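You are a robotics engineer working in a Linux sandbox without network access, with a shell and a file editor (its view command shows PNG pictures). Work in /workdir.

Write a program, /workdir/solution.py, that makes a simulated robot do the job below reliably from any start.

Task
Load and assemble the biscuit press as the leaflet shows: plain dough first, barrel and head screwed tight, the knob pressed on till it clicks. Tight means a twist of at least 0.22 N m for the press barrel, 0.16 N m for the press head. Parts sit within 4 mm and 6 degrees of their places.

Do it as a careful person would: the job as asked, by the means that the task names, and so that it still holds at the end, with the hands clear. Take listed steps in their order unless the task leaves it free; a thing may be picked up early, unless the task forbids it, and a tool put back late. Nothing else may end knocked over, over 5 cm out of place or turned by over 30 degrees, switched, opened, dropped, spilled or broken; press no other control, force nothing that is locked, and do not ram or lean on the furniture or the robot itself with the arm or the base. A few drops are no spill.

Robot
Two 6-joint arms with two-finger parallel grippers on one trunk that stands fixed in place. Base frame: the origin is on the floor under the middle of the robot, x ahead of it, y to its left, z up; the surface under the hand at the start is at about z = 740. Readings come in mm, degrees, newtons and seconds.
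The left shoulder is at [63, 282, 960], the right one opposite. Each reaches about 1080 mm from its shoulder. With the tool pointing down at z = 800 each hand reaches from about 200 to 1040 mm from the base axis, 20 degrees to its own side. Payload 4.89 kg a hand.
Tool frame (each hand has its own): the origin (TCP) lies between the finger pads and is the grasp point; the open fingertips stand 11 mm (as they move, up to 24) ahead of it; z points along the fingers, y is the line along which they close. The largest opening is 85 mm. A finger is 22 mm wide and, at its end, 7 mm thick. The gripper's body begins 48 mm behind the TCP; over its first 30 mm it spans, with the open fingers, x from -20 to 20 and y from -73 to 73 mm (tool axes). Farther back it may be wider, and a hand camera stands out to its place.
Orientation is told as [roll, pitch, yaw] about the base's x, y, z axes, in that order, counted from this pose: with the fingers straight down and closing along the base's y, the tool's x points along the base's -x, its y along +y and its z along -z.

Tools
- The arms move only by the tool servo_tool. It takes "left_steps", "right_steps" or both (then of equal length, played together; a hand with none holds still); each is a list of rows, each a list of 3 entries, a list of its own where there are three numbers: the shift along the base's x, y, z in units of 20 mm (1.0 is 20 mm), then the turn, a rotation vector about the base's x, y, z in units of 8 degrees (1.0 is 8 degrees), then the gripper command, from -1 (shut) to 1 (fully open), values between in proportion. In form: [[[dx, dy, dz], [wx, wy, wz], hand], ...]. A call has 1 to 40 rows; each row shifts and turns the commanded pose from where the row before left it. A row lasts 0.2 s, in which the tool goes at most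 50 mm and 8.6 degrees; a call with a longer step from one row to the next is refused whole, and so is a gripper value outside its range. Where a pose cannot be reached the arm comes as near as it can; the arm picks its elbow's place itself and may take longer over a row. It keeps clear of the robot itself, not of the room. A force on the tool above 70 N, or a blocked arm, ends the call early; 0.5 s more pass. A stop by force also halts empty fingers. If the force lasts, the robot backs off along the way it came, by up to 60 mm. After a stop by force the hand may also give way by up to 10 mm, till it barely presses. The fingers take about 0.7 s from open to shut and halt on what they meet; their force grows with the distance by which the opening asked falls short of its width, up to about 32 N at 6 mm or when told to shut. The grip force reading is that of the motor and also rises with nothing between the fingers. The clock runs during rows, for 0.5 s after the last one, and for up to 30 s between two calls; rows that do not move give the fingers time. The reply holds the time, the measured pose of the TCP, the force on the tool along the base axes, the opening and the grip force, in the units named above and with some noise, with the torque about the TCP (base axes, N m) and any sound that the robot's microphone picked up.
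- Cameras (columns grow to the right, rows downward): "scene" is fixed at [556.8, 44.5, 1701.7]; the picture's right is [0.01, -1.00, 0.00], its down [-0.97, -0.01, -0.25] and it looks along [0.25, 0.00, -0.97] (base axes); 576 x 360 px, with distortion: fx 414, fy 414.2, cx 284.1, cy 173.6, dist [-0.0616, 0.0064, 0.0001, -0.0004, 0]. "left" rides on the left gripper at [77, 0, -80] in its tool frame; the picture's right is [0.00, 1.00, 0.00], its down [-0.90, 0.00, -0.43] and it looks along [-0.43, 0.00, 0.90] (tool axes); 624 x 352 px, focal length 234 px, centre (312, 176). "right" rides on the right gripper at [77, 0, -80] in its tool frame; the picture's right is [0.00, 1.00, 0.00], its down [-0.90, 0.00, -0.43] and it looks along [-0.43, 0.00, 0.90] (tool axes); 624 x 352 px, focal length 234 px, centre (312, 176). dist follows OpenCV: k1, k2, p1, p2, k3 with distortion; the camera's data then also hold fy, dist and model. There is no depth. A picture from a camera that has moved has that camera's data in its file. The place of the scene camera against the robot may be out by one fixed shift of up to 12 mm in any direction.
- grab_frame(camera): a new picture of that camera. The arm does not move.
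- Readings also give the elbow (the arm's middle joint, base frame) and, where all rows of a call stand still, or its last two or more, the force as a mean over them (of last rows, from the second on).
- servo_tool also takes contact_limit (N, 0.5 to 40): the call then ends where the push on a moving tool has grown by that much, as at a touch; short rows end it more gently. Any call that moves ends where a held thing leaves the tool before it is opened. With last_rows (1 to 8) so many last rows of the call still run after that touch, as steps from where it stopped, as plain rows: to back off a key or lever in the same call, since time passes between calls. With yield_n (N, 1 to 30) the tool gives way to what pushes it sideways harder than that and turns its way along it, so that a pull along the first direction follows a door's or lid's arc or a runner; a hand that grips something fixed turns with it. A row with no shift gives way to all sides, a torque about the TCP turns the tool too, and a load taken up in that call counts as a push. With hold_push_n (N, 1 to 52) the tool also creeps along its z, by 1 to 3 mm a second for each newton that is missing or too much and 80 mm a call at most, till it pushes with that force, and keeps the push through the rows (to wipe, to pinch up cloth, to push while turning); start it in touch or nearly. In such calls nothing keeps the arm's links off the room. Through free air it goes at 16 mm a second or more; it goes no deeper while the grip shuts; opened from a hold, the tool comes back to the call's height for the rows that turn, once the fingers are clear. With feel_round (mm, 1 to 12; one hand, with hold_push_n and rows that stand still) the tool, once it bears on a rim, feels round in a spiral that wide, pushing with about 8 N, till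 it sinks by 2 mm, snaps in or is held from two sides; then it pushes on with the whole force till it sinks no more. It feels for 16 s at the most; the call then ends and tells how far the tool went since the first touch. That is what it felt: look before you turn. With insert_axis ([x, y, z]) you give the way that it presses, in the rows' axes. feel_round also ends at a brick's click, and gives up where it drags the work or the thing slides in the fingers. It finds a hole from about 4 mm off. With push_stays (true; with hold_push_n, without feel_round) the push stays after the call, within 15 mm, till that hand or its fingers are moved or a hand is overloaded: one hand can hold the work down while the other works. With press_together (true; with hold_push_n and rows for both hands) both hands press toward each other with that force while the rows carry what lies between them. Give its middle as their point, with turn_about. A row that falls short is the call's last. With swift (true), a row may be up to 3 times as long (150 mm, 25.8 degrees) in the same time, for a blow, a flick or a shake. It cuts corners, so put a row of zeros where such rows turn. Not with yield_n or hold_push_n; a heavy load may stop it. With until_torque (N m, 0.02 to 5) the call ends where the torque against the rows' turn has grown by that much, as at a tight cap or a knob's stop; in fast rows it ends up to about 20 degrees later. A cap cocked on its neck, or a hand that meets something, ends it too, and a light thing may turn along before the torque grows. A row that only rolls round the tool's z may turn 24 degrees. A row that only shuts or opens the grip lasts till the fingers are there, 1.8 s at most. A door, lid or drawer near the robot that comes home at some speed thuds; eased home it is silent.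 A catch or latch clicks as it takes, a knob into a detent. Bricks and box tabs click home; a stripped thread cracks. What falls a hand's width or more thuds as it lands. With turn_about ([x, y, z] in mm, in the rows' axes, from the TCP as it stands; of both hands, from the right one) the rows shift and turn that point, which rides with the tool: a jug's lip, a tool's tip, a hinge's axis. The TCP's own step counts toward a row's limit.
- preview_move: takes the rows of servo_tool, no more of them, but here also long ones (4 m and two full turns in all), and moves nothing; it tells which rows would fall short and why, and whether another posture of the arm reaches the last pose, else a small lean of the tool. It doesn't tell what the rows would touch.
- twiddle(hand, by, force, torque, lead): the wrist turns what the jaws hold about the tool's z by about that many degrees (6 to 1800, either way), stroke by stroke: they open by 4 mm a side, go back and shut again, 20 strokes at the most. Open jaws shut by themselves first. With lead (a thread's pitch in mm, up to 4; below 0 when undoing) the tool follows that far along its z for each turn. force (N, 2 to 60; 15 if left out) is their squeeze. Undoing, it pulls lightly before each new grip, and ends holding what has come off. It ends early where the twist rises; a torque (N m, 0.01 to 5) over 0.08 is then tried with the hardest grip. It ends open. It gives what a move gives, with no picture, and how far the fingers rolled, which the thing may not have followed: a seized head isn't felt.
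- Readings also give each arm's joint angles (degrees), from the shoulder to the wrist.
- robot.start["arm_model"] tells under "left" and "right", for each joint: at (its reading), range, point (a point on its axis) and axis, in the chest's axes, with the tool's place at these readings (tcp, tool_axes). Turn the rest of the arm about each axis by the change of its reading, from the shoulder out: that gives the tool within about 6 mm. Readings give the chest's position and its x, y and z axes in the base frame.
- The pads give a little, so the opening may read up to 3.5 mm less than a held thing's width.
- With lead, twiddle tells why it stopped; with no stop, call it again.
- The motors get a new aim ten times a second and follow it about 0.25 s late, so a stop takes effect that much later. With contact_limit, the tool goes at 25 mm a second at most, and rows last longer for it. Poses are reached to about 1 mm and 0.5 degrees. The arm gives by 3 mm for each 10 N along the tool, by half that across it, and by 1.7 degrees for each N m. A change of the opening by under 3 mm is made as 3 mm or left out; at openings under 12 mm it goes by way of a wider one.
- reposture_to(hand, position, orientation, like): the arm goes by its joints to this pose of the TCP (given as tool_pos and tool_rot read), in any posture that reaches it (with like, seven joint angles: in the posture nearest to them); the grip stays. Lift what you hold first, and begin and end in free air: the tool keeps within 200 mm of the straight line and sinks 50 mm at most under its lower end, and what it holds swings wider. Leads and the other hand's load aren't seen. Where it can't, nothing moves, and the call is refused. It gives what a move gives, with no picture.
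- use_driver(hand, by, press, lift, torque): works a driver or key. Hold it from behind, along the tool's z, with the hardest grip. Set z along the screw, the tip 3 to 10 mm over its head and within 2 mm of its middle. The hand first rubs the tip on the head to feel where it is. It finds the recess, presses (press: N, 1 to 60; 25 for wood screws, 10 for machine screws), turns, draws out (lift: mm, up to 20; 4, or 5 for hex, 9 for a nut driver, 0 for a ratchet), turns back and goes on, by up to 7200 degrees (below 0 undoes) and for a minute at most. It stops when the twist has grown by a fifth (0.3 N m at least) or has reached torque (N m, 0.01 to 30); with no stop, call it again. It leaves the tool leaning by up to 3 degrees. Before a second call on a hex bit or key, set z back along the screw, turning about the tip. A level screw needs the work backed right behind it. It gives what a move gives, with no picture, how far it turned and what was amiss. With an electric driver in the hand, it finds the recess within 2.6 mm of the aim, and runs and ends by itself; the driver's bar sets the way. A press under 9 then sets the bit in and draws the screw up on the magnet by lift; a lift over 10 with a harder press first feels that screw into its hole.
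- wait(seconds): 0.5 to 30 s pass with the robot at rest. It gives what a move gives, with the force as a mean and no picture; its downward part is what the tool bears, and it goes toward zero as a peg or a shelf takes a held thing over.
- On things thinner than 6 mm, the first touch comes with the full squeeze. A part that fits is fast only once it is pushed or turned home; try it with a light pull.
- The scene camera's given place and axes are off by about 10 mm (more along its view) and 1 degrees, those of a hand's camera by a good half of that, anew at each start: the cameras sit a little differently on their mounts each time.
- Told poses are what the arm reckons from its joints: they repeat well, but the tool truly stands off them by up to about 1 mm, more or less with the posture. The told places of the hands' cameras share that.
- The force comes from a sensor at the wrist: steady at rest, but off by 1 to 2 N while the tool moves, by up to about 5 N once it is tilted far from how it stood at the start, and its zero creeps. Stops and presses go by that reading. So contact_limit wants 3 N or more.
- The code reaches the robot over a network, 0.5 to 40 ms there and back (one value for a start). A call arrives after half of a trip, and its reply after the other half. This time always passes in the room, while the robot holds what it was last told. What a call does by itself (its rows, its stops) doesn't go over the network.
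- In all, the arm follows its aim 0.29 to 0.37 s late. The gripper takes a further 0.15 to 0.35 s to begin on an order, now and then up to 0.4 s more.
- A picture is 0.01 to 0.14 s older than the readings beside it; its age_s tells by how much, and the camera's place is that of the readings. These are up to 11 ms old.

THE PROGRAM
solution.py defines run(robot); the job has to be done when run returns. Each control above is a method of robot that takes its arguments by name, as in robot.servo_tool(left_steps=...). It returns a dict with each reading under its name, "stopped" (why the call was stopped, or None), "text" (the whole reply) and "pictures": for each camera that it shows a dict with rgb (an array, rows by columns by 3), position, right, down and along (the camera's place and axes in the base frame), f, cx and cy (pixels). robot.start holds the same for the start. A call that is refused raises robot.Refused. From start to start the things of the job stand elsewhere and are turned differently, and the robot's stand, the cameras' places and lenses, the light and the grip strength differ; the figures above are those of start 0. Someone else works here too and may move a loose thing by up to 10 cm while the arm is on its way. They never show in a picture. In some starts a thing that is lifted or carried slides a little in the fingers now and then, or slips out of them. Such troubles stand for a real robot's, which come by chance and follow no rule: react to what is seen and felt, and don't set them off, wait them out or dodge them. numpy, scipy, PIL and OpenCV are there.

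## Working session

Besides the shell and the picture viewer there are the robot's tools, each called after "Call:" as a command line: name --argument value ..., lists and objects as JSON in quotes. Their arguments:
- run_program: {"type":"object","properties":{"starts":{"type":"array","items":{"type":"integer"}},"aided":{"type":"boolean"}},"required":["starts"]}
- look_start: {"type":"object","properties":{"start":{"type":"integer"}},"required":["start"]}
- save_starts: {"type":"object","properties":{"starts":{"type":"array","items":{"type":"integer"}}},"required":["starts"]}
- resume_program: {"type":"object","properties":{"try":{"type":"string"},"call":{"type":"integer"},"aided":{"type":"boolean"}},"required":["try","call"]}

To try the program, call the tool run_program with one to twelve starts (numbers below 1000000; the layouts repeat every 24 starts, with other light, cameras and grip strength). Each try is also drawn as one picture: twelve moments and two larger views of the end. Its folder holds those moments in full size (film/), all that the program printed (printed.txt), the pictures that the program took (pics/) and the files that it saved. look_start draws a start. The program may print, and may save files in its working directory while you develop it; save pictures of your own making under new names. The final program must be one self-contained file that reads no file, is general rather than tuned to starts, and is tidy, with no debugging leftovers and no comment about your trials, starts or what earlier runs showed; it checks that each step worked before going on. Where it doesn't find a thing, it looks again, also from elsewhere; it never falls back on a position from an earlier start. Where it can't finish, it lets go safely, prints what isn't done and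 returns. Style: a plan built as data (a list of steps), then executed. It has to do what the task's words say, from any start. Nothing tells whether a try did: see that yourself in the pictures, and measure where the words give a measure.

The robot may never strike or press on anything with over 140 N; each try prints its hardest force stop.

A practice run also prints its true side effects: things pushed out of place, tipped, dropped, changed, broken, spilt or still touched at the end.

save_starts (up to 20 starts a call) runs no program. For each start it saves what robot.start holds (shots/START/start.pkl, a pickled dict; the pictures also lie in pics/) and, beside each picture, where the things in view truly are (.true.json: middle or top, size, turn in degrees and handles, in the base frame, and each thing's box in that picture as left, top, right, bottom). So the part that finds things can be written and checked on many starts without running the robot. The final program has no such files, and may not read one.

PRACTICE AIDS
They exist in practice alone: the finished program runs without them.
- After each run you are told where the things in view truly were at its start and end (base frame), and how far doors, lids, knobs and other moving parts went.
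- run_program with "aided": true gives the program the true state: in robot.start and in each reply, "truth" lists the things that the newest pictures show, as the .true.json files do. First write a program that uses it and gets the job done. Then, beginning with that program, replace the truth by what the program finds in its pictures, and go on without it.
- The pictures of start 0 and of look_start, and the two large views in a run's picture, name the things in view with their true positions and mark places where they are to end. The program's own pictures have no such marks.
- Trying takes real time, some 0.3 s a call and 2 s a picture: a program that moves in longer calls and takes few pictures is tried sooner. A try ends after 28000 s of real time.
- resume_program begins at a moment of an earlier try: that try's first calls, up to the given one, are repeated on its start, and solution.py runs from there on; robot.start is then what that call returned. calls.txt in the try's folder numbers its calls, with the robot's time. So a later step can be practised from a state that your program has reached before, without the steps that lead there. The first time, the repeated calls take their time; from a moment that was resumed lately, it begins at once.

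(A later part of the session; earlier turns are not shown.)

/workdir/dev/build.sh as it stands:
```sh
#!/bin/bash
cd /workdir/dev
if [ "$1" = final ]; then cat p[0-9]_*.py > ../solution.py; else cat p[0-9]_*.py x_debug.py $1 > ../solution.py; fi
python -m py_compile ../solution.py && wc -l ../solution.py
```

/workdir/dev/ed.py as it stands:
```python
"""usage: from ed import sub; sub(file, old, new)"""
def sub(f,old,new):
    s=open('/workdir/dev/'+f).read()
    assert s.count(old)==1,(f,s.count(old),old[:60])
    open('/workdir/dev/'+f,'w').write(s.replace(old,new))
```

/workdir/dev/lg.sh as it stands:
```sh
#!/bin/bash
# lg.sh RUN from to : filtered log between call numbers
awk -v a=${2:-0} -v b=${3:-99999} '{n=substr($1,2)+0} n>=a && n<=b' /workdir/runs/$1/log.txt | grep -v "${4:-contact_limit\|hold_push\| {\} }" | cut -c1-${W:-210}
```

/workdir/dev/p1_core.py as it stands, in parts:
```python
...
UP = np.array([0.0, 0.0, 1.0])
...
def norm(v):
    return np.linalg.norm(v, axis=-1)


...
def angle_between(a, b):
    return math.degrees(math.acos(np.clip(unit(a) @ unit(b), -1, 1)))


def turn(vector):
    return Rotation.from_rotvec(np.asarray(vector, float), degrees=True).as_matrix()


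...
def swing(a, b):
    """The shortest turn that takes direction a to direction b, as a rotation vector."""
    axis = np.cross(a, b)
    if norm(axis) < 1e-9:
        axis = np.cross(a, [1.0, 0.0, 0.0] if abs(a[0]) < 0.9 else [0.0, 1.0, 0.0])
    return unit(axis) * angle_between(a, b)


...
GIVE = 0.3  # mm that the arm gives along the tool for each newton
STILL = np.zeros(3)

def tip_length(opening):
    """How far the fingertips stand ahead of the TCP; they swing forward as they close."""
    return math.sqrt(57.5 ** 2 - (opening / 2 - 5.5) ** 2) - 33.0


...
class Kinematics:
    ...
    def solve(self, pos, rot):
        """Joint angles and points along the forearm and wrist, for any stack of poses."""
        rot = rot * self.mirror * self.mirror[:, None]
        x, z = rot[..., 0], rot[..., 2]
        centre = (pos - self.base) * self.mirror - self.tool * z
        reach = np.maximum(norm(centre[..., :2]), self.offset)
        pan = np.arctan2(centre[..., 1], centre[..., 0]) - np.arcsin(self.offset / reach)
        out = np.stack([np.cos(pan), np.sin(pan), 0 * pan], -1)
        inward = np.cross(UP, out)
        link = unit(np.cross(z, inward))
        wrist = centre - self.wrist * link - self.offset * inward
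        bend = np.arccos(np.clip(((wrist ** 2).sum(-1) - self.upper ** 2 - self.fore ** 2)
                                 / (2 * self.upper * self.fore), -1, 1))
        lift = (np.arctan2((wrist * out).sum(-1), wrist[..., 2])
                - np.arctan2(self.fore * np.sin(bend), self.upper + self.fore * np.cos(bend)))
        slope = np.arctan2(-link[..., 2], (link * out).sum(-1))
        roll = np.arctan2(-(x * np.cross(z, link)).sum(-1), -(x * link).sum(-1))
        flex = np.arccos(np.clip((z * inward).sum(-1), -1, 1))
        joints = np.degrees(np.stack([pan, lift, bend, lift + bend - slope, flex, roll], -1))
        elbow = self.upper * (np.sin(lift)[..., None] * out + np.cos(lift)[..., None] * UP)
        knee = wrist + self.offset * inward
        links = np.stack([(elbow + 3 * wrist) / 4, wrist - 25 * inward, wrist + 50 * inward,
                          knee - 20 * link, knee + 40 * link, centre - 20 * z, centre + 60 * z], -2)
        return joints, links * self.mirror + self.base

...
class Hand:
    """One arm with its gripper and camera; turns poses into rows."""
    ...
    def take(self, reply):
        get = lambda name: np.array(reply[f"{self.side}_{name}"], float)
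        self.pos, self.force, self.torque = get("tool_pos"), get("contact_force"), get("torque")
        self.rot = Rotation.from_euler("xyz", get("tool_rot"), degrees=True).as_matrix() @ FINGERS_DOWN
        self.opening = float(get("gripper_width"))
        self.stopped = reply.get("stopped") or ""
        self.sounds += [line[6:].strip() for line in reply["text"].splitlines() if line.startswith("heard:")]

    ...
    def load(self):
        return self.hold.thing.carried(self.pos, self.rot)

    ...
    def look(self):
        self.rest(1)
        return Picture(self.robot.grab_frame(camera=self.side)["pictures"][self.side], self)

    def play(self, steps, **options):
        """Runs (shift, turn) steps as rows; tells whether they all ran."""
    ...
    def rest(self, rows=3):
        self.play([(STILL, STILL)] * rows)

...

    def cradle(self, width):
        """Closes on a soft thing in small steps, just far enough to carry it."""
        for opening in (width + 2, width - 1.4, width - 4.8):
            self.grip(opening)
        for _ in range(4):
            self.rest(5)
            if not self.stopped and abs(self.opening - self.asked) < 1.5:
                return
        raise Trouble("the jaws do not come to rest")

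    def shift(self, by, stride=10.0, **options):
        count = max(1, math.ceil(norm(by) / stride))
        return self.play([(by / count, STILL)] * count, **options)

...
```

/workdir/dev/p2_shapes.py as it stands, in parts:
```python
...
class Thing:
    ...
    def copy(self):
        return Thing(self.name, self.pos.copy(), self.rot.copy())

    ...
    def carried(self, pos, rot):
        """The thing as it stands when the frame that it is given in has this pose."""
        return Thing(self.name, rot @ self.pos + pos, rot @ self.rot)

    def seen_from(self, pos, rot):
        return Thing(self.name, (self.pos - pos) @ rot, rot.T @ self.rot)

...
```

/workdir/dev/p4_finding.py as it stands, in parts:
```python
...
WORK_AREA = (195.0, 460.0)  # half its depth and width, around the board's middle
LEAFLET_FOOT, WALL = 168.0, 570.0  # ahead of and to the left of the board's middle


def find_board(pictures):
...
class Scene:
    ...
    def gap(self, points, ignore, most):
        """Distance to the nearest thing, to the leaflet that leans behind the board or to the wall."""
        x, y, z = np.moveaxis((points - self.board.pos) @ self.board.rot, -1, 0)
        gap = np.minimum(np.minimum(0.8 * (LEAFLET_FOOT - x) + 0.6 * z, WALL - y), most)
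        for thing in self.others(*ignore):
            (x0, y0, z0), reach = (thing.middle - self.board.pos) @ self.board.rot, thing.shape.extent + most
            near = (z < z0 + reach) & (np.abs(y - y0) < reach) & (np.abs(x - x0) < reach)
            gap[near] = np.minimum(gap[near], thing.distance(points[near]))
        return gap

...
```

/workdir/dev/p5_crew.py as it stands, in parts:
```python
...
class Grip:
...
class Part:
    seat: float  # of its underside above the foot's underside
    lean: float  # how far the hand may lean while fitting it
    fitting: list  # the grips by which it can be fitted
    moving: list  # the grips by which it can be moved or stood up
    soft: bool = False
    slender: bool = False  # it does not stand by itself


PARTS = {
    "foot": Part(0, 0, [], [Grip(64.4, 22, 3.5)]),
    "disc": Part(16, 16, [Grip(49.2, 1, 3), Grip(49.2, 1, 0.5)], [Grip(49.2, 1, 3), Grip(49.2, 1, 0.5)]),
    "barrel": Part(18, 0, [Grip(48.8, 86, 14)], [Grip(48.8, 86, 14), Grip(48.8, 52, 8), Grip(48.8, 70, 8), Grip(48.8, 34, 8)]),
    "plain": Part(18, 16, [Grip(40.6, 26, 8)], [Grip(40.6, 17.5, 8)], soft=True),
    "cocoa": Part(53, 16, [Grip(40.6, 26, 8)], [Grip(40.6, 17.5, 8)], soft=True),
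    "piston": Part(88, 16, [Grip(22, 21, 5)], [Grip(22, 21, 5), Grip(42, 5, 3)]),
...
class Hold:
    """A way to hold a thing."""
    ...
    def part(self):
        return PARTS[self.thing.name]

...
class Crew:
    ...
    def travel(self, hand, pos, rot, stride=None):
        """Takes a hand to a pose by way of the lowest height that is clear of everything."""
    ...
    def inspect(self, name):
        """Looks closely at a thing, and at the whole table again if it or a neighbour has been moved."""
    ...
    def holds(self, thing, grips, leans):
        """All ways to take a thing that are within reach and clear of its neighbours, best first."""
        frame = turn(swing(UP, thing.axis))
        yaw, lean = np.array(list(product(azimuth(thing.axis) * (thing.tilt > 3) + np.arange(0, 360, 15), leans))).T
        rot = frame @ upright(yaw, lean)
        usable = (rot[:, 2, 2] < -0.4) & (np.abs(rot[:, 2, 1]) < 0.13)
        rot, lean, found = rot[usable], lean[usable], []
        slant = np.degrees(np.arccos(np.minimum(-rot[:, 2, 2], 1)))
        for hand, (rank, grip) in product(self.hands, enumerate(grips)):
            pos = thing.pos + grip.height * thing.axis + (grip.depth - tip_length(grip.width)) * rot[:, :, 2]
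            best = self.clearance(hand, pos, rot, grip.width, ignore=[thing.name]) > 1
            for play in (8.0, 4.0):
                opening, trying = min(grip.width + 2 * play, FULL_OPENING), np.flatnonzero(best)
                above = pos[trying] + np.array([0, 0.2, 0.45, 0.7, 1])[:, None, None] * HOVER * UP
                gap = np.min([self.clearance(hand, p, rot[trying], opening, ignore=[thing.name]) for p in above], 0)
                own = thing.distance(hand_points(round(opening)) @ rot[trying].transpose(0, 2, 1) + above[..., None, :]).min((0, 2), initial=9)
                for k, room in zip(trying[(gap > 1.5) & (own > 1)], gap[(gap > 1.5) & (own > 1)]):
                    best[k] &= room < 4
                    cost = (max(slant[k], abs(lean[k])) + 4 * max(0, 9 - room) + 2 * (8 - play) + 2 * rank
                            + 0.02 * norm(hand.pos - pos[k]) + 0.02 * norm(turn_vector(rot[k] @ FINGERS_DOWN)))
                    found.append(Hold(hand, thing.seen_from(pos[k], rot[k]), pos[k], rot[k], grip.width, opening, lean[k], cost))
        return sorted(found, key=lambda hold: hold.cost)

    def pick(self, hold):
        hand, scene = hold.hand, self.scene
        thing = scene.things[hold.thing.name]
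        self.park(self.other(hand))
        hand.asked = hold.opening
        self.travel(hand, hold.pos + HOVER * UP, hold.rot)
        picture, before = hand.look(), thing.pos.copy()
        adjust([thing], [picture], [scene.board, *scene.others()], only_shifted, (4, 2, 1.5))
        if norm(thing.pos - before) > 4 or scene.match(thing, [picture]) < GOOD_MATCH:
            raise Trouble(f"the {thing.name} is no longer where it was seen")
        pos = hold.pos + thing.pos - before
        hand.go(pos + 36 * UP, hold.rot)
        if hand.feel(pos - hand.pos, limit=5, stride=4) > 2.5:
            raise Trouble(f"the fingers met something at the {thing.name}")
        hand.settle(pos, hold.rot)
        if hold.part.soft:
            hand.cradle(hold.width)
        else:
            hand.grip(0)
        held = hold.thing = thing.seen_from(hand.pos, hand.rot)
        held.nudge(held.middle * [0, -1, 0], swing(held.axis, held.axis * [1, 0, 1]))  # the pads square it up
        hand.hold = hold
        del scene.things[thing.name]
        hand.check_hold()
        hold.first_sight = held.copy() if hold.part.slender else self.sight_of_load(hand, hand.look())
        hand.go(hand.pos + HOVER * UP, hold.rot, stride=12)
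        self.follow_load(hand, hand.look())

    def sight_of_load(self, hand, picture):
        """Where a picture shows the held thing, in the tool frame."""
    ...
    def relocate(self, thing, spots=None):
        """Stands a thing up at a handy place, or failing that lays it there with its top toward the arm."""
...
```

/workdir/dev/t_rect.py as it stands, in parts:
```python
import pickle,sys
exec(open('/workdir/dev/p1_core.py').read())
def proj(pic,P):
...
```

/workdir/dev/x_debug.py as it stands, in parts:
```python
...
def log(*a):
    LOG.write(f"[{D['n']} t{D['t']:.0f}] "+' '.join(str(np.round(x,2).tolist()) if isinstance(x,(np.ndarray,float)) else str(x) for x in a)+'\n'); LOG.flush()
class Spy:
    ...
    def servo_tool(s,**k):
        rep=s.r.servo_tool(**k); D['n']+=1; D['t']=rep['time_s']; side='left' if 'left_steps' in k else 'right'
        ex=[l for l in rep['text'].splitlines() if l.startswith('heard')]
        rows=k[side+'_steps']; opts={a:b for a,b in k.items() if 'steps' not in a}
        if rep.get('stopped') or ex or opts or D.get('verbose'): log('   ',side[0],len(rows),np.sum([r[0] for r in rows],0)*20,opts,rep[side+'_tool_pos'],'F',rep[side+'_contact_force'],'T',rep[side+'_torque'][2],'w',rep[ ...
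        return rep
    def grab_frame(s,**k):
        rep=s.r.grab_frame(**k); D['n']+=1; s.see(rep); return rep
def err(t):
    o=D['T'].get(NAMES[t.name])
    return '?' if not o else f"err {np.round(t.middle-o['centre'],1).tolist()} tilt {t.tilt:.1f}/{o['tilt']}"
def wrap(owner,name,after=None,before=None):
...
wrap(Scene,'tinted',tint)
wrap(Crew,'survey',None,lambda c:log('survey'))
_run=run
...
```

Call:
resume_program --try "047_start16" --call 520 --aided true

```text
start 16: the program ran to its end; ended at 1244 s after 283 calls; force stops 0; side effects: none; picture: runs/052_start16/film.png
truly, at the start (base frame, mm): biscuit press foot middle [833.0, 12.0, 765.0], turned 94.0 degrees; star disc middle [832.0, 237.0, 793.0], turned -90.0 degrees; plain dough log middle [681.0, -32.0, 769.0], turned 32.0 degrees; cocoa dough log middle [885.0, -299.0, 759.0], turned -160.0 degrees; press piston middle [757.0, -266.0, 760.0], turned -120.0 degrees; press rod middle [832.0, 167.0, 813.0], turned -90.0 degrees; press barrel middle [752.0, 117.0, 802.0], turned -90.0 degrees; press head middle [915.0, 110.0, 765.0], turned 12.0 degrees; press knob middle [858.0, -199.0, 764.0], turned -145.0 degrees; beech holder middle [832.0, 207.0, 772.0], turned -90.0 degrees; green prep board middle [791.0, 47.0, 746.0], turned -90.0 degrees
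truly, at the end (base frame, mm): biscuit press foot middle [776.0, -6.0, 765.0], turned 80.0 degrees; cocoa dough log middle [885.0, -278.0, 759.0], turned -167.0 degrees; press piston middle [757.0, -266.0, 760.0], turned -120.0 degrees; press rod middle [832.0, 167.0, 813.0], turned -90.0 degrees; press barrel middle [776.0, -6.0, 820.0], turned 36.0 degrees; press head middle [915.0, 110.0, 765.0], turned 12.0 degrees; press knob middle [858.0, -200.0, 764.0], turned -145.0 degrees; door lever middle [489.0, 672.0, 1021.0], turned to -0.0 degrees (shut 0.0, open 40.0); green prep board middle [792.0, 47.0, 746.0], turned -90.0 degrees; biscuit press leaflet middle [1093.0, -5.0, 873.0], turned -95.0 degrees
truly, parts that move: door lever turns from 0 (shut) to 40 (open) degrees: -0 at the start, -0 to -0 on the way, -0 at the end
6 38.4 38.4/0.7 38.9/0.1 37.2/1.3 37.2/1.2 38.4/1.1 38.4/0.7 38.9/0.7 37.2/1.3 37.2/1.9 37.2/1.3 38.4/0.5 38.4/0.6
    ([0.4, -0.5, -13.8], 93) ([7.2, -0.5, -7.4], 118) ([7.2, -0.5, -7.4], 119)
6 37.6 37.9/1.2 36.7/1.9 37.2/1.3 37.7/1.0 37.9/0.8 36.7/1.1 37.9/0.9 36.7/2.2 37.9/1.1 37.2/1.4 36.7/1.9 37.9/0.9
    ([1.2, -0.3, -14.7], 93) ([6.9, -0.1, -7.7], 122) ([6.9, -0.1, -7.7], 122)
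0 37.6 36.7/1.3 37.9/0.6 36.7/1.5 37.9/1.4 36.0/1.3 36.7/1.5 36.5/1.7 37.7/1.2 37.7/0.6 37.2/1.1 36.7/1.3 37.2/1.5
    ([1.4, -0.3, -9.4], 93) ([4.4, -0.6, 0.6], 125) ([4.4, -0.6, 0.6], 124)
6 36.8 36.0/2.0 37.2/1.1 36.7/1.8 36.7/0.9 37.2/1.1 36.0/2.4 36.0/1.8 37.2/1.4 36.5/1.9 36.5/1.3 36.5/1.5 36.0/1.9
    ([-3.2, -0.8, -10.2], 93) ([-0.9, -0.4, -4.8], 123) ([-0.2, -0.4, -4.1], 128)
0 36.8 37.2/0.9 35.5/1.9 36.7/1.3 37.2/0.9 35.5/1.3 36.0/1.1 35.5/1.3 36.7/0.6 37.2/1.3 36.0/1.2 37.2/1.2 35.5/1.7
    ([-5.5, -0.4, -2.2], 93) ([-5.2, -0.4, -2.4], 94) ([-5.2, -0.4, -2.4], 94)
```

```bash
cd /workdir/dev
python - <<'EOF'
from ed import sub
sub('p5_crew.py','''    "plain": Part(18, 16, [Grip(40.6, 26, 8)], [Grip(40.6, 17.5, 8)], soft=True),
    "cocoa": Part(53, 16, [Grip(40.6, 26, 8)], [Grip(40.6, 17.5, 8)], soft=True),''','''    "plain": Part(18, 16, [Grip(40.6, 26, 8)], [Grip(40.6, 28, 9)], soft=True),
    "cocoa": Part(53, 16, [Grip(40.6, 26, 8)], [Grip(40.6, 28, 9)], soft=True),''')
sub('p5_crew.py','''    soft: bool = False
''','''    soft: bool = False  # it is held so lightly that it swings upright between the pads
''')
sub('p5_crew.py','''        frame = turn(swing(UP, thing.axis))
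        yaw, lean''','''        frame, soft = turn(swing(UP, thing.axis)), PARTS[thing.name].soft
        yaw, lean''')
sub('p5_crew.py','''        usable = (rot[:, 2, 2] < -0.4) & (np.abs(rot[:, 2, 1]) < 0.13)
        rot, lean, found = rot[usable], lean[usable], []
        slant = np.degrees(np.arccos(np.minimum(-rot[:, 2, 2], 1)))
        for hand, (rank, grip) in product(self.hands, enumerate(grips)):
            pos = thing.pos + grip.height * thing.axis + (grip.depth - tip_length(grip.width)) * rot[:, :, 2]
''','''        slant = np.degrees(np.arccos(np.clip(-rot[:, 2, 2], -1, 1)))
        usable = (slant < (24 if soft else 66)) & (np.abs(rot[:, 2, 1]) < 0.13)
        rot, slant, lean, found = rot[usable], slant[usable], (slant if soft else lean)[usable], []
        for hand, (rank, grip) in product(self.hands, enumerate(grips)):
            contact = thing.pos + grip.height * thing.axis
            pos = contact + (grip.depth - tip_length(grip.width)) * rot[:, :, 2]
            lifted = Thing(thing.name, contact - grip.height * UP) if soft else thing
''')
sub('p5_crew.py','''Hold(hand, thing.seen_from(pos[k], rot[k]),''','''Hold(hand, lifted.seen_from(pos[k], rot[k]),''')
sub('p5_crew.py','''        held = hold.thing = thing.seen_from(hand.pos, hand.rot)
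''','''        held = hold.thing = hold.thing.carried(pos, hold.rot).seen_from(hand.pos, hand.rot)
''')
sub('p5_crew.py','''        hold.first_sight = held.copy() if hold.part.slender else self.sight_of_load(hand, hand.look())
''','''        in_view = not hold.part.slender and angle_between(hand.load.axis, thing.axis) < 5
        hold.first_sight = self.sight_of_load(hand, hand.look()) if in_view else held.copy()
''')
sub('p1_core.py','''            if not self.stopped and abs(self.opening - self.asked) < 1.5:''','''            if not self.stopped and self.opening < self.asked + 1.5:''')
sub('p1_core.py','''wrist - 25 * inward, wrist + 50 * inward,
                          knee - 20 * link, knee + 40 * link, centre - 20 * z,''','''wrist - 35 * inward, wrist + 50 * inward,
                          knee - 38 * link, knee + 40 * link, centre - 35 * z,''')
sub('p4_finding.py','''LEAFLET_FOOT, WALL = 168.0, 570.0  # ahead of and to the left of the board's middle
''','''LEAFLET_FOOT, WALL = 168.0, 570.0  # ahead of and to the left of the board's middle
DOOR_LEVER = np.array([-350.0, 590.0, 280.0])  # from the board's middle
''')
sub('p4_finding.py','''        """Distance to the nearest thing, to the leaflet that leans behind the board or to the wall."""
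        x, y, z = np.moveaxis((points - self.board.pos) @ self.board.rot, -1, 0)
        gap = np.minimum(np.minimum(0.8 * (LEAFLET_FOOT - x) + 0.6 * z, WALL - y), most)
''','''        """Distance to the nearest thing, to the leaflet that leans behind the board, or to the wall and its door."""
        x, y, z = np.moveaxis((points - self.board.pos) @ self.board.rot, -1, 0)
        to_room = [0.8 * (LEAFLET_FOOT - x) + 0.6 * z, WALL - y, norm((points - self.board.pos - DOOR_LEVER) * [0.5, 1, 1]) - 80]
        gap = np.minimum(np.minimum.reduce(to_room), most)
''')
EOF
cat > x_t2.py <<'EOF'
def go(c):
    def tr(h):
        t=h.robot.grab_frame(camera=h.side)['truth']; t=t.get('things',t) if isinstance(t,dict) else t
        o=[o for o in t if 'cocoa' in o['name']][0]; return np.round((np.array(o['centre'])-h.tips)@h.rot,1).tolist(),o['tilt']
    c.relocate(c.inspect('cocoa')); t=c.inspect('cocoa'); print('stood',t.tilt,err(t))
    hold=c.holds(t,PARTS['cocoa'].fitting,[0])[0]; h=hold.hand; h.asked=56; c.travel(h,hold.pos+70*UP,hold.rot); h.go(hold.pos,hold.rot,stride=8)
    for w in (36.2,36.8,37.4,38):
        h.grip(52); h.grip(w+6.8); h.grip(w+3.4); h.grip(w); out=[w,h.opening,tr(h)]; h.go(h.pos+12*UP,h.rot,stride=12); out+=[tr(h)]
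        for k in range(3): h.play([(np.array([-25.,0,0]),STILL)]*2); h.play([(np.array([25.,0,0]),STILL)]*2)
        h.robot.r.wait(seconds=15); out+=[tr(h)]; h.go(hold.pos,hold.rot,stride=8); print(*out)
    h.grip(52)
EOF
python res.py 047_start16 509 5 x_t2.py; grep -n "^\[50[0-9]\|^\[51[0-3]" ../runs/047_start16/log.txt | cut -c1-100; sed -n '507,514p' ../runs/047_start16/calls.txt
```

```text
1820 ../solution.py
84:[504 t757] search piston [66] 21 MISSING 8.3s
85:[513 t779] search cocoa [87] 2 [884.0, -287.0, 760.0] err [-0.3, -0.4, 1.0] tilt 90.4/93 m=0.48 1
86:[513 t779] pick cocoa right [882.32, -297.68, 770.21] yaw 82 slant 45 lean -45.0 open 56.6 cost 4
507 771.4 s servo_tool
508 772.3 s servo_tool
509 772.3 s grab_frame
510 776.9 s servo_tool
511 777.8 s servo_tool
512 778.7 s servo_tool
513 778.7 s grab_frame
514 781.8 s servo_tool
```

Call:
resume_program --try "047_start16" --call 509 --aided true

```text
start 16: the program ran to its end; ended at 805 s after 25 calls; force stops 0; side effects: press cocoa broken; picture: runs/053_start16/film.png
truly, at the start (base frame, mm): biscuit press foot middle [833.0, 12.0, 765.0], turned 94.0 degrees; star disc middle [832.0, 237.0, 793.0], turned -90.0 degrees; plain dough log middle [681.0, -32.0, 769.0], turned 32.0 degrees; cocoa dough log middle [885.0, -299.0, 759.0], turned -160.0 degrees; press piston middle [757.0, -266.0, 760.0], turned -120.0 degrees; press rod middle [832.0, 167.0, 813.0], turned -90.0 degrees; press barrel middle [752.0, 117.0, 802.0], turned -90.0 degrees; press head middle [915.0, 110.0, 765.0], turned 12.0 degrees; press knob middle [858.0, -199.0, 764.0], turned -145.0 degrees; beech holder middle [832.0, 207.0, 772.0], turned -90.0 degrees; green prep board middle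 [791.0, 47.0, 746.0], turned -90.0 degrees
truly, at the end (base frame, mm): biscuit press foot middle [776.0, -6.0, 765.0], turned 80.0 degrees; star disc middle [776.0, -6.0, 769.0], turned -108.0 degrees; plain dough log middle [776.0, -6.0, 788.0], turned 26.0 degrees; cocoa dough log middle [885.0, -287.0, 759.0], turned -167.0 degrees; press piston middle [757.0, -266.0, 760.0], turned -120.0 degrees; press rod middle [832.0, 167.0, 813.0], turned -90.0 degrees; press barrel middle [776.0, -6.0, 820.0], turned 36.0 degrees; press head middle [915.0, 110.0, 765.0], turned 12.0 degrees; press knob middle [858.0, -200.0, 764.0], turned -145.0 degrees; door lever middle [489.0, 672.0, 1021.0], turned to -0.0 degrees (shut 0.0, open 40.0); biscuit press leaflet middle [1093.0, -5.0, 873.0], turned -95.0 degrees; green prep board middle [792.0, 47.0, 746.0], turned -90.0 degrees
truly, parts that move: door lever turns from 0 (shut) to 40 (open) degrees: -0 at the start, -0 to -0 on the way, -0 at the end
; t=c.inspect('cocoa'); print('stood',t.tilt,err(t))
    ~~~~~~~~~~^^^^^^^^^^^^^^^^^^^^
  File "solution.py", line 1267, in relocate
    self.pick(hold)
    ~~~~~~~~~^^^^^^
  File "solution.py", line 1752, in g
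    r=f(*a,**k)
  File "solution.py", line 1189, in pick
    self.follow_load(hand, hand.look())
    ~~~~~~~~~~~~~~~~^^^^^^^^^^^^^^^^^^^
  File "solution.py", line 1204, in follow_load
    hand.lose_hold()
    ~~~~~~~~~~~~~~^^
  File "solution.py", line 299, in lose_hold
    raise Trouble(f"the {name} is not between the fingers")
<run_path>.Trouble: the cocoa is not between the fingers
```

```bash
cd /workdir; dev/lg.sh 053_start16 0 9999 xxx | cut -c1-200; tail -22 runs/053_start16/calls.txt | awk '{printf $1":"$2" "}'
```

```text
[516 t781] search cocoa [0] 2 [884.0, -288.0, 760.0] err [0.0, -0.7, 0.9] tilt 90.2/93 m=0.49 1.1s
[516 t781] pick cocoa right [882.63, -298.18, 773.4] yaw 83 slant 0 lean 0.24 open 56.6 cost 3.07
[522 t792]     r 10 [-0.24, 0.09, -36.5] {'contact_limit': 5} [883.8, -296.0, 773.7] F [0.0, -0.7, -0.4] T 0.02 w 57.1 0.1  []
[530 t801]     r 5 [0.0, 0.0, 0.0] {} [883.5, -296.5, 773.2] F [0.2, -0.4, -0.2] T 0.02 w 36.0 0.1 in row 1 (right hand): the held thing left the tool; the commanded  []
[534 t805] Traceback (most recent call last):
  File "solution.py", line 1807, in run
    try: go(resumed(robot))
         ~~^^^^^^^^^^^^^^^^
  File "solution.py", line 1814, in go
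    c.relocate(c.inspect('cocoa')); t=c.inspect('cocoa'); print('stood',t.tilt,err(t))
    ~~~~~~~~~~^^^^^^^^^^^^^^^^^^^^
  File "solution.py", line 1267, in relocate
    self.pick(hold)
    ~~~~~~~~~^^^^^^
  File "solution.py", line 1752, in g
    r=f(*a,**k)
  File "solution.py", line 1189, in pick
    self.follow_load(hand, hand.look())
    ~~~~~~~~~~~~~~~~^^^^^^^^^^^^^^^^^^^
  File "solution.py", line 1204, in follow_load
    hand.lose_hold()
    ~~~~~~~~~~~~~~^^
  File "solution.py", line 299, in lose_hold
    raise Trouble(f"the {name} is not between the fingers")
<run_path>.Trouble: the cocoa is not between the fingers

513:775.1 514:779.7 515:780.6 516:780.7 517:783.5 518:787.1 519:788.0 520:788.1 521:789.3 522:792.0 523:792.9 524:793.8 525:794.8 526:795.7 527:797.0 528:798.6 529:800.2 530:800.7 531:802.4 532:804.3 533:805.2 534:805.2 
```

```bash
cd /workdir; for r in 033 034 035 036 037 038 039 040 041 042; do d=$(ls -d runs/${r}_*); echo "== $r"; tail -n 12 $d/solution.py | grep -A6 "^    for" | grep "for\|g(" | cut -c1-150; head -c 650 $d/printed.txt; echo; done
```

```text
== 033
    for w in (43.1,37.1): g(w)
    for k in range(5): r=g(32.4,1,0.01*(-1)**k)
    for w in (36,39,42,38.5,35.4,32.3,50): g(w)
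43.1 480.2 43.2 0.2 [-0.9, 0.1, 0.1]  []
37.1 481.3 37.7 1.2 [-0.8, 0.1, 0.3]  []
32.4 483.6 33.1 0.1 [-0.6, 0.2, 0.0] ft hand): the held thing left the tool;  []
32.4 484.5 33.1 1.0 [-0.6, 0.2, 0.5]  []
32.4 485.4 33.1 1.4 [-0.8, 0.4, 0.1]  []
32.4 486.2 33.1 1.2 [-0.3, 0.4, 0.2]  []
32.4 487.1 33.1 1.5 [-0.6, 0.0, 0.1]  []
time_s: 487.1
left_tool_pos: [750.5, 383.9, 792.3]
left_tool_rot: [0.1, 0.0, 0.0]
left_contact_force: [-0.6, 0.0, 0.1]
left_torque: [-0.03, -0.09, 0.01]
left_gripper_width: 33.1
left_grasp_force: 1.5
left_joint angles: [-8.1, 40.4, 0.0, 89.0, 129.5, 90.1, -8.1]
left_elbow: [334.0, 452.0, 1283.0]
right_tool_pos: [500.4, -2
== 034
    for w in (43.1,37.1): g(w)
    for k in range(6): r=g(32.4,1,0.3*(-1)**k)
    for k in range(2): r=g(32.4)
    for w in (50,): g(w)
43.1 480.2 43.2 0.2  []
37.1 481.3 37.7 1.2  []
32.4 482.9 32.8 3.9  []
32.4 483.8 32.8 3.3  []
32.4 484.7 33.1 4.1  []
32.4 485.5 32.8 4.3  []
32.4 486.4 33.1 4.0  []
32.4 487.3 32.8 4.0  []
32.4 488.2 33.1 4.4  []
32.4 489.1 33.1 4.1  []
50 490.4 49.6 0.1  []

== 035
    for w in (38,37.5,37,36.5,36,35.5,35):
      for d in (0,0.06):
        g(43.1,1,-d); g(43.1,3)
        print(w,d,g(w,1,d),'|',wt(),'|',wt(),'|',wt(),'|',wt())
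    g(50)
38 0 1.3s w38.3 f0.7 | 1.0s w38.3 f0.3 | 1.0s w38.3 f1.0 | 1.0s w38.3 f0.9 | 1.0s w38.3 f1.3
38 0.06 1.5s w38.3 f0.3 | 1.1s w38.3 f0.8 | 1.0s w38.3 f0.0 | 1.0s w38.3 f0.1 | 1.0s w38.3 f0.4
37.5 0 1.1s w38.0 f1.2 | 1.0s w38.0 f0.7 | 1.1s w38.0 f1.2 | 1.0s w38.0 f0.8 | 1.0s w38.0 f1.1
37.5 0.06 1.6s w38.0 f1.5 | 1.0s w38.3 f1.7 | 1.0s w38.3 f0.8 | 1.0s w38.0 f1.4 | 1.0s w38.3 f1.0
37 0 1.5s w37.7 f1.1 | 1.0s w37.7 f0.7 | 1.0s w37.7 f1.2 | 1.0s w37.7 f1.1 | 1.0s w37.7 f1.2
37 0.06 1.6s w35.7 f1.4 | 1.0s w35.7 f1.1 | 1.0s w35.7 f1.6 | 1.0s w35.7 f1.0 | 1.0s w35.7 f1.3
36.5 0 1.3s w36.8 f0.9 | 1.0s w36.8 f0.7 | 1.0s w36.8 f0.9 | 1.0s w36.8 f0.8 | 
== 036
    for w in (34.6,34.3,34,33.7,33.4):
      for k in range(12):
        g(43.1); 
        if k%2: g(w+3.6)
        a=g(w)
        if '!' in a: a+='>'+g(w,4)
34.6 2.0/35.7/1.8 1.3/35.1/1.4 2.4/35.1/2.2 1.1/35.1/1.8 2.1/31.3/20.6 1.5/34.8/1.0 1.3/34.8/1.3 1.6/35.1/0.9 1.3/35.7/0.9 1.6/34.8/1.0 1.3/34.8/1.0 1.6/35.1/0.7
34.3 1.2/34.5/0.4 1.3/34.8/1.1 1.3/35.1/0.6 1.5/34.5/1.5 1.3/34.8/0.9 1.5/34.8/0.8 1.3/35.1/1.7 1.5/34.5/0.9 1.3/34.8/1.2 1.5/35.1/0.2 1.3/34.5/0.9 1.6/34.8/1.0
34 1.9/34.5/0.0!>1.5/34.5/0.5 1.6/34.5/0.1 1.3/34.5/0.2 1.5/33.9/1.2 1.3/33.9/0.8 1.3/34.5/0.6 1.2/34.5/0.8 1.6/34.5/0.0 1.2/34.5/0.0 1.6/34.5/0.0 1.3/34.5/0.1 1.6/33.9/0.6
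33.7 1.3/34.5/0.7 1.6/34.5/1.2 1.3/33.6/1.2 1.5/33.9/0.6 1.3/34.5/1.0 1.5/33.6/1.0 1.3/33.9/0.9 1.1/33.9/1.1 1.3/34.5/0.4 1.6/33.6/1.0 1.2/33.9/0.9 1.3/34
== 037
    for ch in (0.6,1.0,1.3,1.6,1.9,2.2,2.6):
        g(70); out=[str(W[0])]
        for k in range(6):
            a=W[0]-ch; out.append(f'[{a:.1f}]'+g(a)+' '+g(a,3).split('/')[1])
    for k in range(10):
        g(44.5); out=[str(W[0])]
        for k in range(3):
            a=W[0]-1.9; out.append(f'[{a:.1f}]'+g(a))
        print(*out,g(a,5))
    g(50)
free air
0.6 69.9 [69.3]0.9/69.9/0.0 69.9 [69.3]0.9/69.9/0.2 69.9 [69.3]0.9/69.9/0.0 69.9 [69.3]0.8/69.9/0.0 69.9 [69.3]0.9/69.9/0.0 69.9 [69.3]0.9/69.9/0.0 69.9
1.0 69.9 [68.9]0.8/69.9/0.0 69.9 [68.9]0.9/69.9/0.0 69.9 [68.9]0.9/69.9/0.0 69.9 [68.9]0.9/69.9/0.0 69.9 [68.9]0.8/69.9/0.0 69.9 [68.9]0.9/69.9/0.2 69.9
1.3 69.9 [68.6]0.9/69.9/0.0 69.9 [68.6]0.9/69.9/0.0 69.9 [68.6]0.9/69.9/0.1 69.9 [68.6]0.9/69.9/0.1 69.9 [68.6]0.9/69.9/0.1 69.9 [68.6]0.8/69.9/0.0 69.9
1.6 69.9 [68.3]0.9/69.9/0.1 69.9 [68.3]0.9/69.9/0.0 69.9 [68.3]0.8/69.9/0.0 69.9 [68.3]0.9/69.9/0.1 69.9 [68.3]0.9/69.9/0.1 69.9 [68.3]0.9/69.9/0.1 69.9
1.9 69.9 [68.0]1.6/67.3/0.0 6
== 038
    for top in (44,43.5,43,42.5):
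      for k in range(8):
        g(top); out=[]
        for j in range(3): out.append(g(top-3*j-2.1))
        print(top-9,*out,g(top-8.1,5))
    g(50)
35 1.6/41.2/0.0 1.6/38.3/0.6 1.2/36.0/0.7 1.7/36.0/1.3
35 0.9/44.1/0.1 1.1/38.9/0.0 1.6/36.5/1.1 1.7/36.5/1.4
35 1.6/41.2/0.1 1.6/38.3/0.7 1.1/36.0/1.7 1.6/36.0/1.5
35 1.6/40.9/0.1 1.6/38.3/0.7 1.1/35.7/0.9 1.6/35.7/1.4
35 0.9/43.5/0.1 1.1/38.9/0.1 1.6/36.0/0.7 1.7/36.0/1.2
35 1.6/41.2/0.1 1.6/38.3/1.3 1.3/36.0/1.5 1.6/36.0/1.4
35 0.9/44.1/0.1 1.5/38.9/0.0 1.6/36.5/1.5 1.6/36.5/1.4
35 1.6/41.2/0.0 1.6/38.3/1.2 1.3/36.0/1.3 1.7/36.0/1.0
34.5 1.6/40.9/0.1 1.6/38.3/1.0 1.2/35.7/1.1 1.7/35.7/1.6
34.5 1.6/40.9/0.1 1.6/38.0/1.0 1.2/35.7/1.5 1.7/35.7/1.6
34.5 1.6/40.3/0.1 1.5/38.0/1.0 1.3/35.7/1.4 1.7/35.7/1.4
34.5 0.9/43.2/0.0 1.1/38.3/0.5 1.3/36.0
== 039
    for top in (43,42.3):
      for k in range(45):
        g(48); g(top); out=[g(top-3*j) for j in (1,2,3)]
        if any(o[3] or o[0]>1.75 or o[2]>4.5 for o in out): print(top,k,out)
43 1 [(1.6, 40.3, 0.1, False), (1.7, 46.7, 1.3, True), (0.9, 34.5, 2.8, False)]
43 2 [(1.6, 40.3, 0.0, False), (1.5, 35.7, 1.6, False), (1.3, 44.1, 0.6, True)]
43 3 [(1.5, 40.3, 0.0, False), (1.8, 37.1, 0.2, True), (1.6, 34.5, 0.9, False)]
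34 w 33.9 44.1 f [1.4 0.8 1.  0.9 1.  0.8 0.9 0.9 1. ]
42.3 2 [(1.6, 39.7, 0.0, False), (1.6, 36.8, 0.1, False), (1.8, 37.1, 1.9, True)]
33.3 w 33.1 37.1 f [0.9 0.6 0.7 0.8 0.7 0.4 0.7 0.8 0.7]

== 040
    for top in (43,42.3):
      for k in range(45):
        g(48); g(top); out=[g(top-3*j) for j in (1,2,3)]
        if any(o[3] or o[0]>1.75 or o[2]>4.5 for o in out): print(top,k,out)
43 3 [(1.5, 40.8, 0.1, False), (1.4, 36.8, 1.0, False), (1.7, 34.5, 0.1, True)]
34 w 32.8 34.8 f [1.8 1.1 1.1 1.1 1.1 0.9 0.8 0.8 0.8]
33.3 w 32.0 34.0 f [1.  1.  0.9 0.5 0.7 1.  1.  0.9 0.5]

== 041
    for d in (1.0,2.5):
      for k in range(8):
        for j in range(3):
1.0 2.4/43.2/0.1 2.4/43.2/0.2 2.3/43.2/0.0
1.0 2.4/43.2/0.0 2.3/43.2/0.0 2.4/43.2/0.0
1.0 2.3/43.2/0.1 2.4/43.2/0.1 2.6/43.2/0.0
1.0 2.4/43.2/0.1 2.3/43.2/0.0 2.4/43.2/0.1
1.0 2.3/43.2/0.0 2.4/43.2/0.1 2.4/43.2/0.2
1.0 2.4/43.2/0.0 2.4/43.2/0.0 2.3/43.2/0.0
1.0 2.4/43.2/0.1 2.3/43.2/0.1 2.4/43.2/0.1
1.0 2.3/43.2/0.0 2.4/43.2/0.0 2.4/43.2/0.0
2.5 2.3/43.2/0.0 2.5/43.2/0.0 2.3/43.2/0.0
2.5 2.6/43.2/0.0 2.4/43.2/0.1 2.4/43.2/0.0
2.5 2.4/43.2/0.1 2.4/43.2/0.0 2.3/43.2/0.1
2.5 2.4/43.2/0.2 2.4/43.2/0.0 2.4/43.2/0.1
2.5 2.4/43.2/0.1 2.5/43.2/0.0 2.4/43.2/0.0
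2.5 2.4/43.2/0.1 2.4/43.2/0.1 2.4/43.2/0.1
2.5 2.4/43.2/0.0 2.4/43.2/0.1 2.3/43.2/0.0
2.5 2
== 042
    for w in (35.6,36.3,37,37.7):
        g(48); g(w+5.4); out=[g(w+2.4),g(w),tr()]
        for k in range(3): p([([-25,0,0],[0,0,8])]*4); out+=[p([([25,0,0],[0,0,-8])]*4)]
35.6 38.3/0.6 36.0/0.7 ([-0.6, 0.0, -23.9], 0) 36.0/0.8 ([-0.6, 0.1, -23.6], 0) 36.0/0.7 36.0/1.1 36.0/1.9 ([-0.9, -0.3, -23.6], 0) 35.7/0.1 ([42.5, -23.2, -143.4], 0)
36.3 38.3/0.1 35.1/0.1 ([43.1, -23.7, -23.6], 0) 35.1/0.1 ([43.5, -23.5, -143.2], 0) 35.1/0.1 35.1/0.1 35.1/0.1 ([43.4, -22.9, -143.1], 0) 35.1/0.1 ([43.3, -22.8, -143.4], 0)
37 39.1/0.2 36.5/0.0 ([43.3, -23.8, -23.5], 0) 36.5/0.0 ([43.4, -23.4, -143.6], 0) 36.5/0.0 36.5/0.1 36.5/0.0 ([43.9, -23.0, -142.9], 0) 36.5/0.0 ([42.9, -23.4, -143.4], 0)
37.7 40.3/0.1 37.1/0.0 ([44.0, -23.4, -23.6], 0) 37.1/0.0 ([44.6, -23.3, -143.5], 0) 37.1/0.0 37.1/0.1 37.1/0.1 ([44.2, -23.1, -143.5]
```

```bash
cd /workdir; cat > dev/x_t2.py <<'EOF'
def go(c):
    h=c.hands[1]; rot=h.rot.copy(); home=h.pos.copy(); z=rot[:,2]; rb=h.robot.r
    def p(seq):
        r=rb.servo_tool(right_steps=[[[0,0,d/20],[0,0,0],w/42.5-1] for d,w in seq])
        return f"{r['right_gripper_width']}/{r['right_grasp_force']}"+'!'*bool(r['stopped'])
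    h.go(home+6*z,rot,stride=5); wig=lambda n,w:[(0.3*(-1)**k,w) for k in range(n)]
    for name,n,w,relax in (('A',4,35.5,1.7),('A',4,34.5,1.7),('A2',2,35.5,1.7),('B',4,35.5,0)):
        out=[]
        for k in range(14):
            p([(0,50)]); p([(0,42.6)]); a=p(wig(n,w)+wig(4,w+relax)); b=p([(0,w+relax)]*4); out+=[a+('>'+b if '!' in a+b or a[:2]!=b[:2] else '')]
        print(name,w,*out)
    p([(0,52)])
EOF
cd dev; python res.py 047_start16 520 5 x_t2.py
```

```text
1821 ../solution.py
```

Call:
resume_program --try "047_start16" --call 520

```text
start 16: the program ran to its end; ended at 1168 s after 226 calls; force stops 0; side effects: press cocoa broken; picture: runs/054_start16/film.png
truly, at the start (base frame, mm): biscuit press foot middle [833.0, 12.0, 765.0], turned 94.0 degrees; star disc middle [832.0, 237.0, 793.0], turned -90.0 degrees; plain dough log middle [681.0, -32.0, 769.0], turned 32.0 degrees; cocoa dough log middle [885.0, -299.0, 759.0], turned -160.0 degrees; press piston middle [757.0, -266.0, 760.0], turned -120.0 degrees; press rod middle [832.0, 167.0, 813.0], turned -90.0 degrees; press barrel middle [752.0, 117.0, 802.0], turned -90.0 degrees; press head middle [915.0, 110.0, 765.0], turned 12.0 degrees; press knob middle [858.0, -199.0, 764.0], turned -145.0 degrees; beech holder middle [832.0, 207.0, 772.0], turned -90.0 degrees; green prep board middle [791.0, 47.0, 746.0], turned -90.0 degrees
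truly, at the end (base frame, mm): biscuit press foot middle [776.0, -6.0, 765.0], turned 80.0 degrees; cocoa dough log middle [884.0, -287.0, 759.0], turned -168.0 degrees; press piston middle [757.0, -266.0, 760.0], turned -120.0 degrees; press rod middle [832.0, 167.0, 813.0], turned -90.0 degrees; press barrel middle [776.0, -6.0, 820.0], turned 36.0 degrees; press head middle [915.0, 110.0, 765.0], turned 12.0 degrees; press knob middle [858.0, -200.0, 764.0], turned -145.0 degrees; door lever middle [489.0, 672.0, 1021.0], turned to -0.0 degrees (shut 0.0, open 40.0); green prep board middle [792.0, 47.0, 746.0], turned -90.0 degrees; biscuit press leaflet middle [1093.0, -5.0, 873.0], turned -95.0 degrees
truly, parts that move: door lever turns from 0 (shut) to 40 (open) degrees: -0 at the start, -0 to -0 on the way, -0 at the end
A 35.5 36.0/1.9 35.5/0.2 35.5/0.1 35.5/0.0 35.5/0.1 35.5/0.0 35.5/0.1 35.5/0.2 35.5/0.1 35.5/0.1 35.5/0.1 35.5/0.1 35.5/0.1 35.5/0.1
A 34.5 34.8/0.2 34.8/0.8 35.3/0.3 35.3/0.9 37.2/0.1 37.7/0.0 34.8/0.5 34.8/0.4 34.8/0.6 34.8/0.3 34.8/0.6 35.3/0.1 35.3/0.0 37.2/0.1
A2 35.5 38.4/0.1 35.5/0.0 35.5/0.7 35.5/0.1 35.5/0.0 35.5/0.1 35.5/0.0 35.5/0.1 35.5/0.0 35.5/0.0 35.5/0.0 35.5/0.0 35.5/0.0 35.5/0.1
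B 35.5 35.5/0.0 35.5/0.0 35.5/0.0 35.5/0.0 35.5/0.1 35.5/0.1 35.5/0.0 35.5/0.1 35.5/0.0 35.5/0.0 35.5/0.0 35.5/0.0 35.5/0.2 35.5/0.0
```

```bash
cd /workdir; cat > dev/x_t2.py <<'EOF'
def go(c):
    h=c.hands[0]; R=[0]; t0=Hand.take
    def take(s,r): R[0]=r; t0(s,r)
    Hand.take=take
    def F():
        f=[]
        for _ in range(8): h.rest(1); f.append(R[0]['left_grasp_force'])
        return round(float(np.mean(f)),2)
    def tr():
        t=h.robot.grab_frame(camera=h.side)['truth']; t=t.get('things',t) if isinstance(t,dict) else t
        o=[o for o in t if 'plain' in o['name']][0]; return np.round((np.array(o['centre'])-h.tips)@h.rot,1).tolist(),o['tilt']
    home=h.pos.copy()
    for w in (36.0,36.6,37.2,37.8,38.4,39):
        h.grip(52); h.grip(w+6.6); h.grip(w+3.3); h.grip(w); out=[w,h.opening,F(),tr()]; h.go(h.pos+12*UP,h.rot,stride=12); out+=[tr()]
        for k in range(3): h.play([(np.array([-25.,0,0]),STILL)]*2); h.play([(np.array([25.,0,0]),STILL)]*2)
        h.play([(25*UP,STILL)]);h.play([(-25*UP,STILL)])
        h.robot.r.wait(seconds=15); out+=[tr()]; h.go(home,h.rot,stride=8); print(*out)
    h.grip(52)
EOF
cd dev; python res.py 031_start7 319 4 x_t2.py
```

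```text
1827 ../solution.py
```

Call:
resume_program --try "031_start7" --call 319 --aided true

```text
start 7: the program ran to its end; ended at 714 s after 157 calls; force stops 0; side effects: none; picture: runs/055_start7/film.png
truly, at the start (base frame, mm): biscuit press foot middle [868.0, 98.0, 765.0], turned 103.0 degrees; star disc middle [848.0, 348.0, 793.0], turned -89.0 degrees; plain dough log middle [751.0, 384.0, 769.0], turned 31.0 degrees; cocoa dough log middle [690.0, -31.0, 769.0], turned -4.0 degrees; press piston middle [676.0, 102.0, 765.0], turned -158.0 degrees; press rod middle [849.0, 278.0, 813.0], turned -89.0 degrees; press barrel middle [770.0, 227.0, 802.0], turned -89.0 degrees; press head middle [677.0, 191.0, 765.0], turned 58.0 degrees; press knob middle [850.0, -87.0, 764.0], turned -45.0 degrees; door lever middle [489.0, 772.0, 1021.0], turned to -0.0 degrees (shut 0.0, open 40.0); beech holder middle [849.0, 318.0, 772.0], turned -89.0 degrees; green prep board middle [811.0, 158.0, 746.0], turned -89.0 degrees
truly, at the end (base frame, mm): biscuit press foot middle [775.0, -2.0, 765.0], turned 96.0 degrees; star disc middle [775.0, -2.0, 769.0], turned -97.0 degrees; plain dough log middle [751.0, 384.0, 769.0], turned 30.0 degrees; cocoa dough log middle [690.0, -31.0, 769.0], turned -4.0 degrees; press piston middle [676.0, 102.0, 765.0], turned -158.0 degrees; press rod middle [849.0, 278.0, 813.0], turned -89.0 degrees; press barrel middle [775.0, -2.0, 820.0], turned 46.0 degrees; press head middle [677.0, 191.0, 765.0], turned 58.0 degrees; press knob middle [850.0, -87.0, 764.0], turned -45.0 degrees; beech holder middle [849.0, 318.0, 772.0], turned -89.0 degrees; green prep board middle [811.0, 158.0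, 746.0], turned -89.0 degrees
truly, parts that move: door lever turns from 0 (shut) to 40 (open) degrees: -0 at the start, -0 to -0 on the way, -0 at the end
36.0 36.8 1.34 ([0.6, -0.1, 0.7], 0) ([0.0, -0.4, 0.1], 0) ([1.2, -0.1, 0.4], 0)
36.6 37.1 1.35 ([1.1, 0.1, 0.9], 0) ([0.8, 0.0, 0.5], 0) ([0.2, 0.2, 0.9], 0)
37.2 37.1 0.89 ([0.4, 0.2, 0.1], 0) ([1.2, 0.3, -0.3], 0) ([1.2, 0.1, -0.3], 0)
37.8 38.3 0.55 ([0.4, 0.0, 0.3], 0) ([1.3, -0.1, 11.5], 0) ([0.5, 0.1, 12.3], 0)
38.4 38.3 0.05 ([0.6, 0.0, 0.4], 0) ([0.3, -0.1, 11.6], 0) ([0.9, -0.2, 12.2], 0)
39 39.7 0.06 ([-0.2, 0.1, 0.5], 0) ([-0.1, -0.0, 12.7], 0) ([0.3, 0.1, 13.1], 0)
```

```bash
cd /workdir/dev
python - <<'EOF'
from ed import sub
s=open('p1_core.py').read(); a=s.index('    def cradle'); b=s.index('    def shift(')
open('p1_core.py','w').write(s[:a]+'''    def cradle(self, width):
        """Closes on a soft thing in small steps, and no further than it takes to carry it."""
        for final in width - np.array([3.9, 4.7, 5.5]):
            for opening in (final + 6.6, final + 3.3, final):
                self.grip(opening)
            squeezes = []
            for _ in range(10):
                self.rest(1)
                squeezes.append(self.squeeze)
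            if np.mean(squeezes[2:]) > GENTLE_SQUEEZE:
                return

'''+s[b:])
sub('p1_core.py','''        self.opening = float(get("gripper_width"))''','''        self.opening, self.squeeze = float(get("gripper_width")), float(get("grasp_force"))''')
sub('p1_core.py','''STILL = np.zeros(3)''','''GENTLE_SQUEEZE = 0.85  # enough to carry a log of dough
STILL = np.zeros(3)''')
sub('x_debug.py',"wrap(Crew,'survey',","wrap(Hand,'cradle',lambda r,b,h,w:log('cradle',h.asked,h.opening,h.squeeze))\nwrap(Crew,'survey',")
EOF
cat > x_t2.py <<'EOF'
def go(c):
    c.relocate(c.inspect('cocoa')); t=c.inspect('cocoa'); print('stood',t.tilt,err(t))
EOF
python res.py 047_start16 509 5 x_t2.py
```

```text
1815 ../solution.py
```

Call:
resume_program --try "047_start16" --call 509 --aided true

```text
start 16: the program ran to its end; ended at 986 s after 140 calls; force stops 0; side effects: none; picture: runs/056_start16/film.png
truly, at the start (base frame, mm): biscuit press foot middle [833.0, 12.0, 765.0], turned 94.0 degrees; star disc middle [832.0, 237.0, 793.0], turned -90.0 degrees; plain dough log middle [681.0, -32.0, 769.0], turned 32.0 degrees; cocoa dough log middle [885.0, -299.0, 759.0], turned -160.0 degrees; press piston middle [757.0, -266.0, 760.0], turned -120.0 degrees; press rod middle [832.0, 167.0, 813.0], turned -90.0 degrees; press barrel middle [752.0, 117.0, 802.0], turned -90.0 degrees; press head middle [915.0, 110.0, 765.0], turned 12.0 degrees; press knob middle [858.0, -199.0, 764.0], turned -145.0 degrees; beech holder middle [832.0, 207.0, 772.0], turned -90.0 degrees; green prep board middle [791.0, 47.0, 746.0], turned -90.0 degrees
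truly, at the end (base frame, mm): biscuit press foot middle [776.0, -6.0, 765.0], turned 80.0 degrees; cocoa dough log middle [708.0, -158.0, 771.0], turned -174.0 degrees; press piston middle [757.0, -266.0, 760.0], turned -120.0 degrees; press rod middle [832.0, 167.0, 813.0], turned -90.0 degrees; press barrel middle [776.0, -6.0, 820.0], turned 36.0 degrees; press head middle [915.0, 110.0, 765.0], turned 12.0 degrees; press knob middle [858.0, -200.0, 764.0], turned -145.0 degrees; green prep board middle [792.0, 47.0, 746.0], turned -90.0 degrees; door lever middle [489.0, 672.0, 1021.0], turned to -0.0 degrees (shut 0.0, open 40.0); beech holder middle [832.0, 207.0, 772.0], turned -90.0 degrees; biscuit press leaflet middle [1093.0, -5.0, 873.0], turned -95.0 degrees
truly, parts that move: door lever turns from 0 (shut) to 40 (open) degrees: -0 at the start, -0 to -0 on the way, -0 at the end
Traceback (most recent call last):
  File "solution.py", line 1811, in run
    try: go(resumed(robot))
         ~~^^^^^^^^^^^^^^^^
  File "solution.py", line 1815, in go
    c.relocate(c.inspect('cocoa')); t=c.inspect('cocoa'); print('stood',t.tilt,err(t))
                                      ~~~~~~~~~^^^^^^^^^
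  File "solution.py", line 1136, in inspect
    return self.known(name)
           ~~~~~~~~~~^^^^^^
  File "solution.py", line 1103, in known
    raise Trouble(f"the {name} is not in sight")
<run_path>.Trouble: the cocoa is not in sight
```

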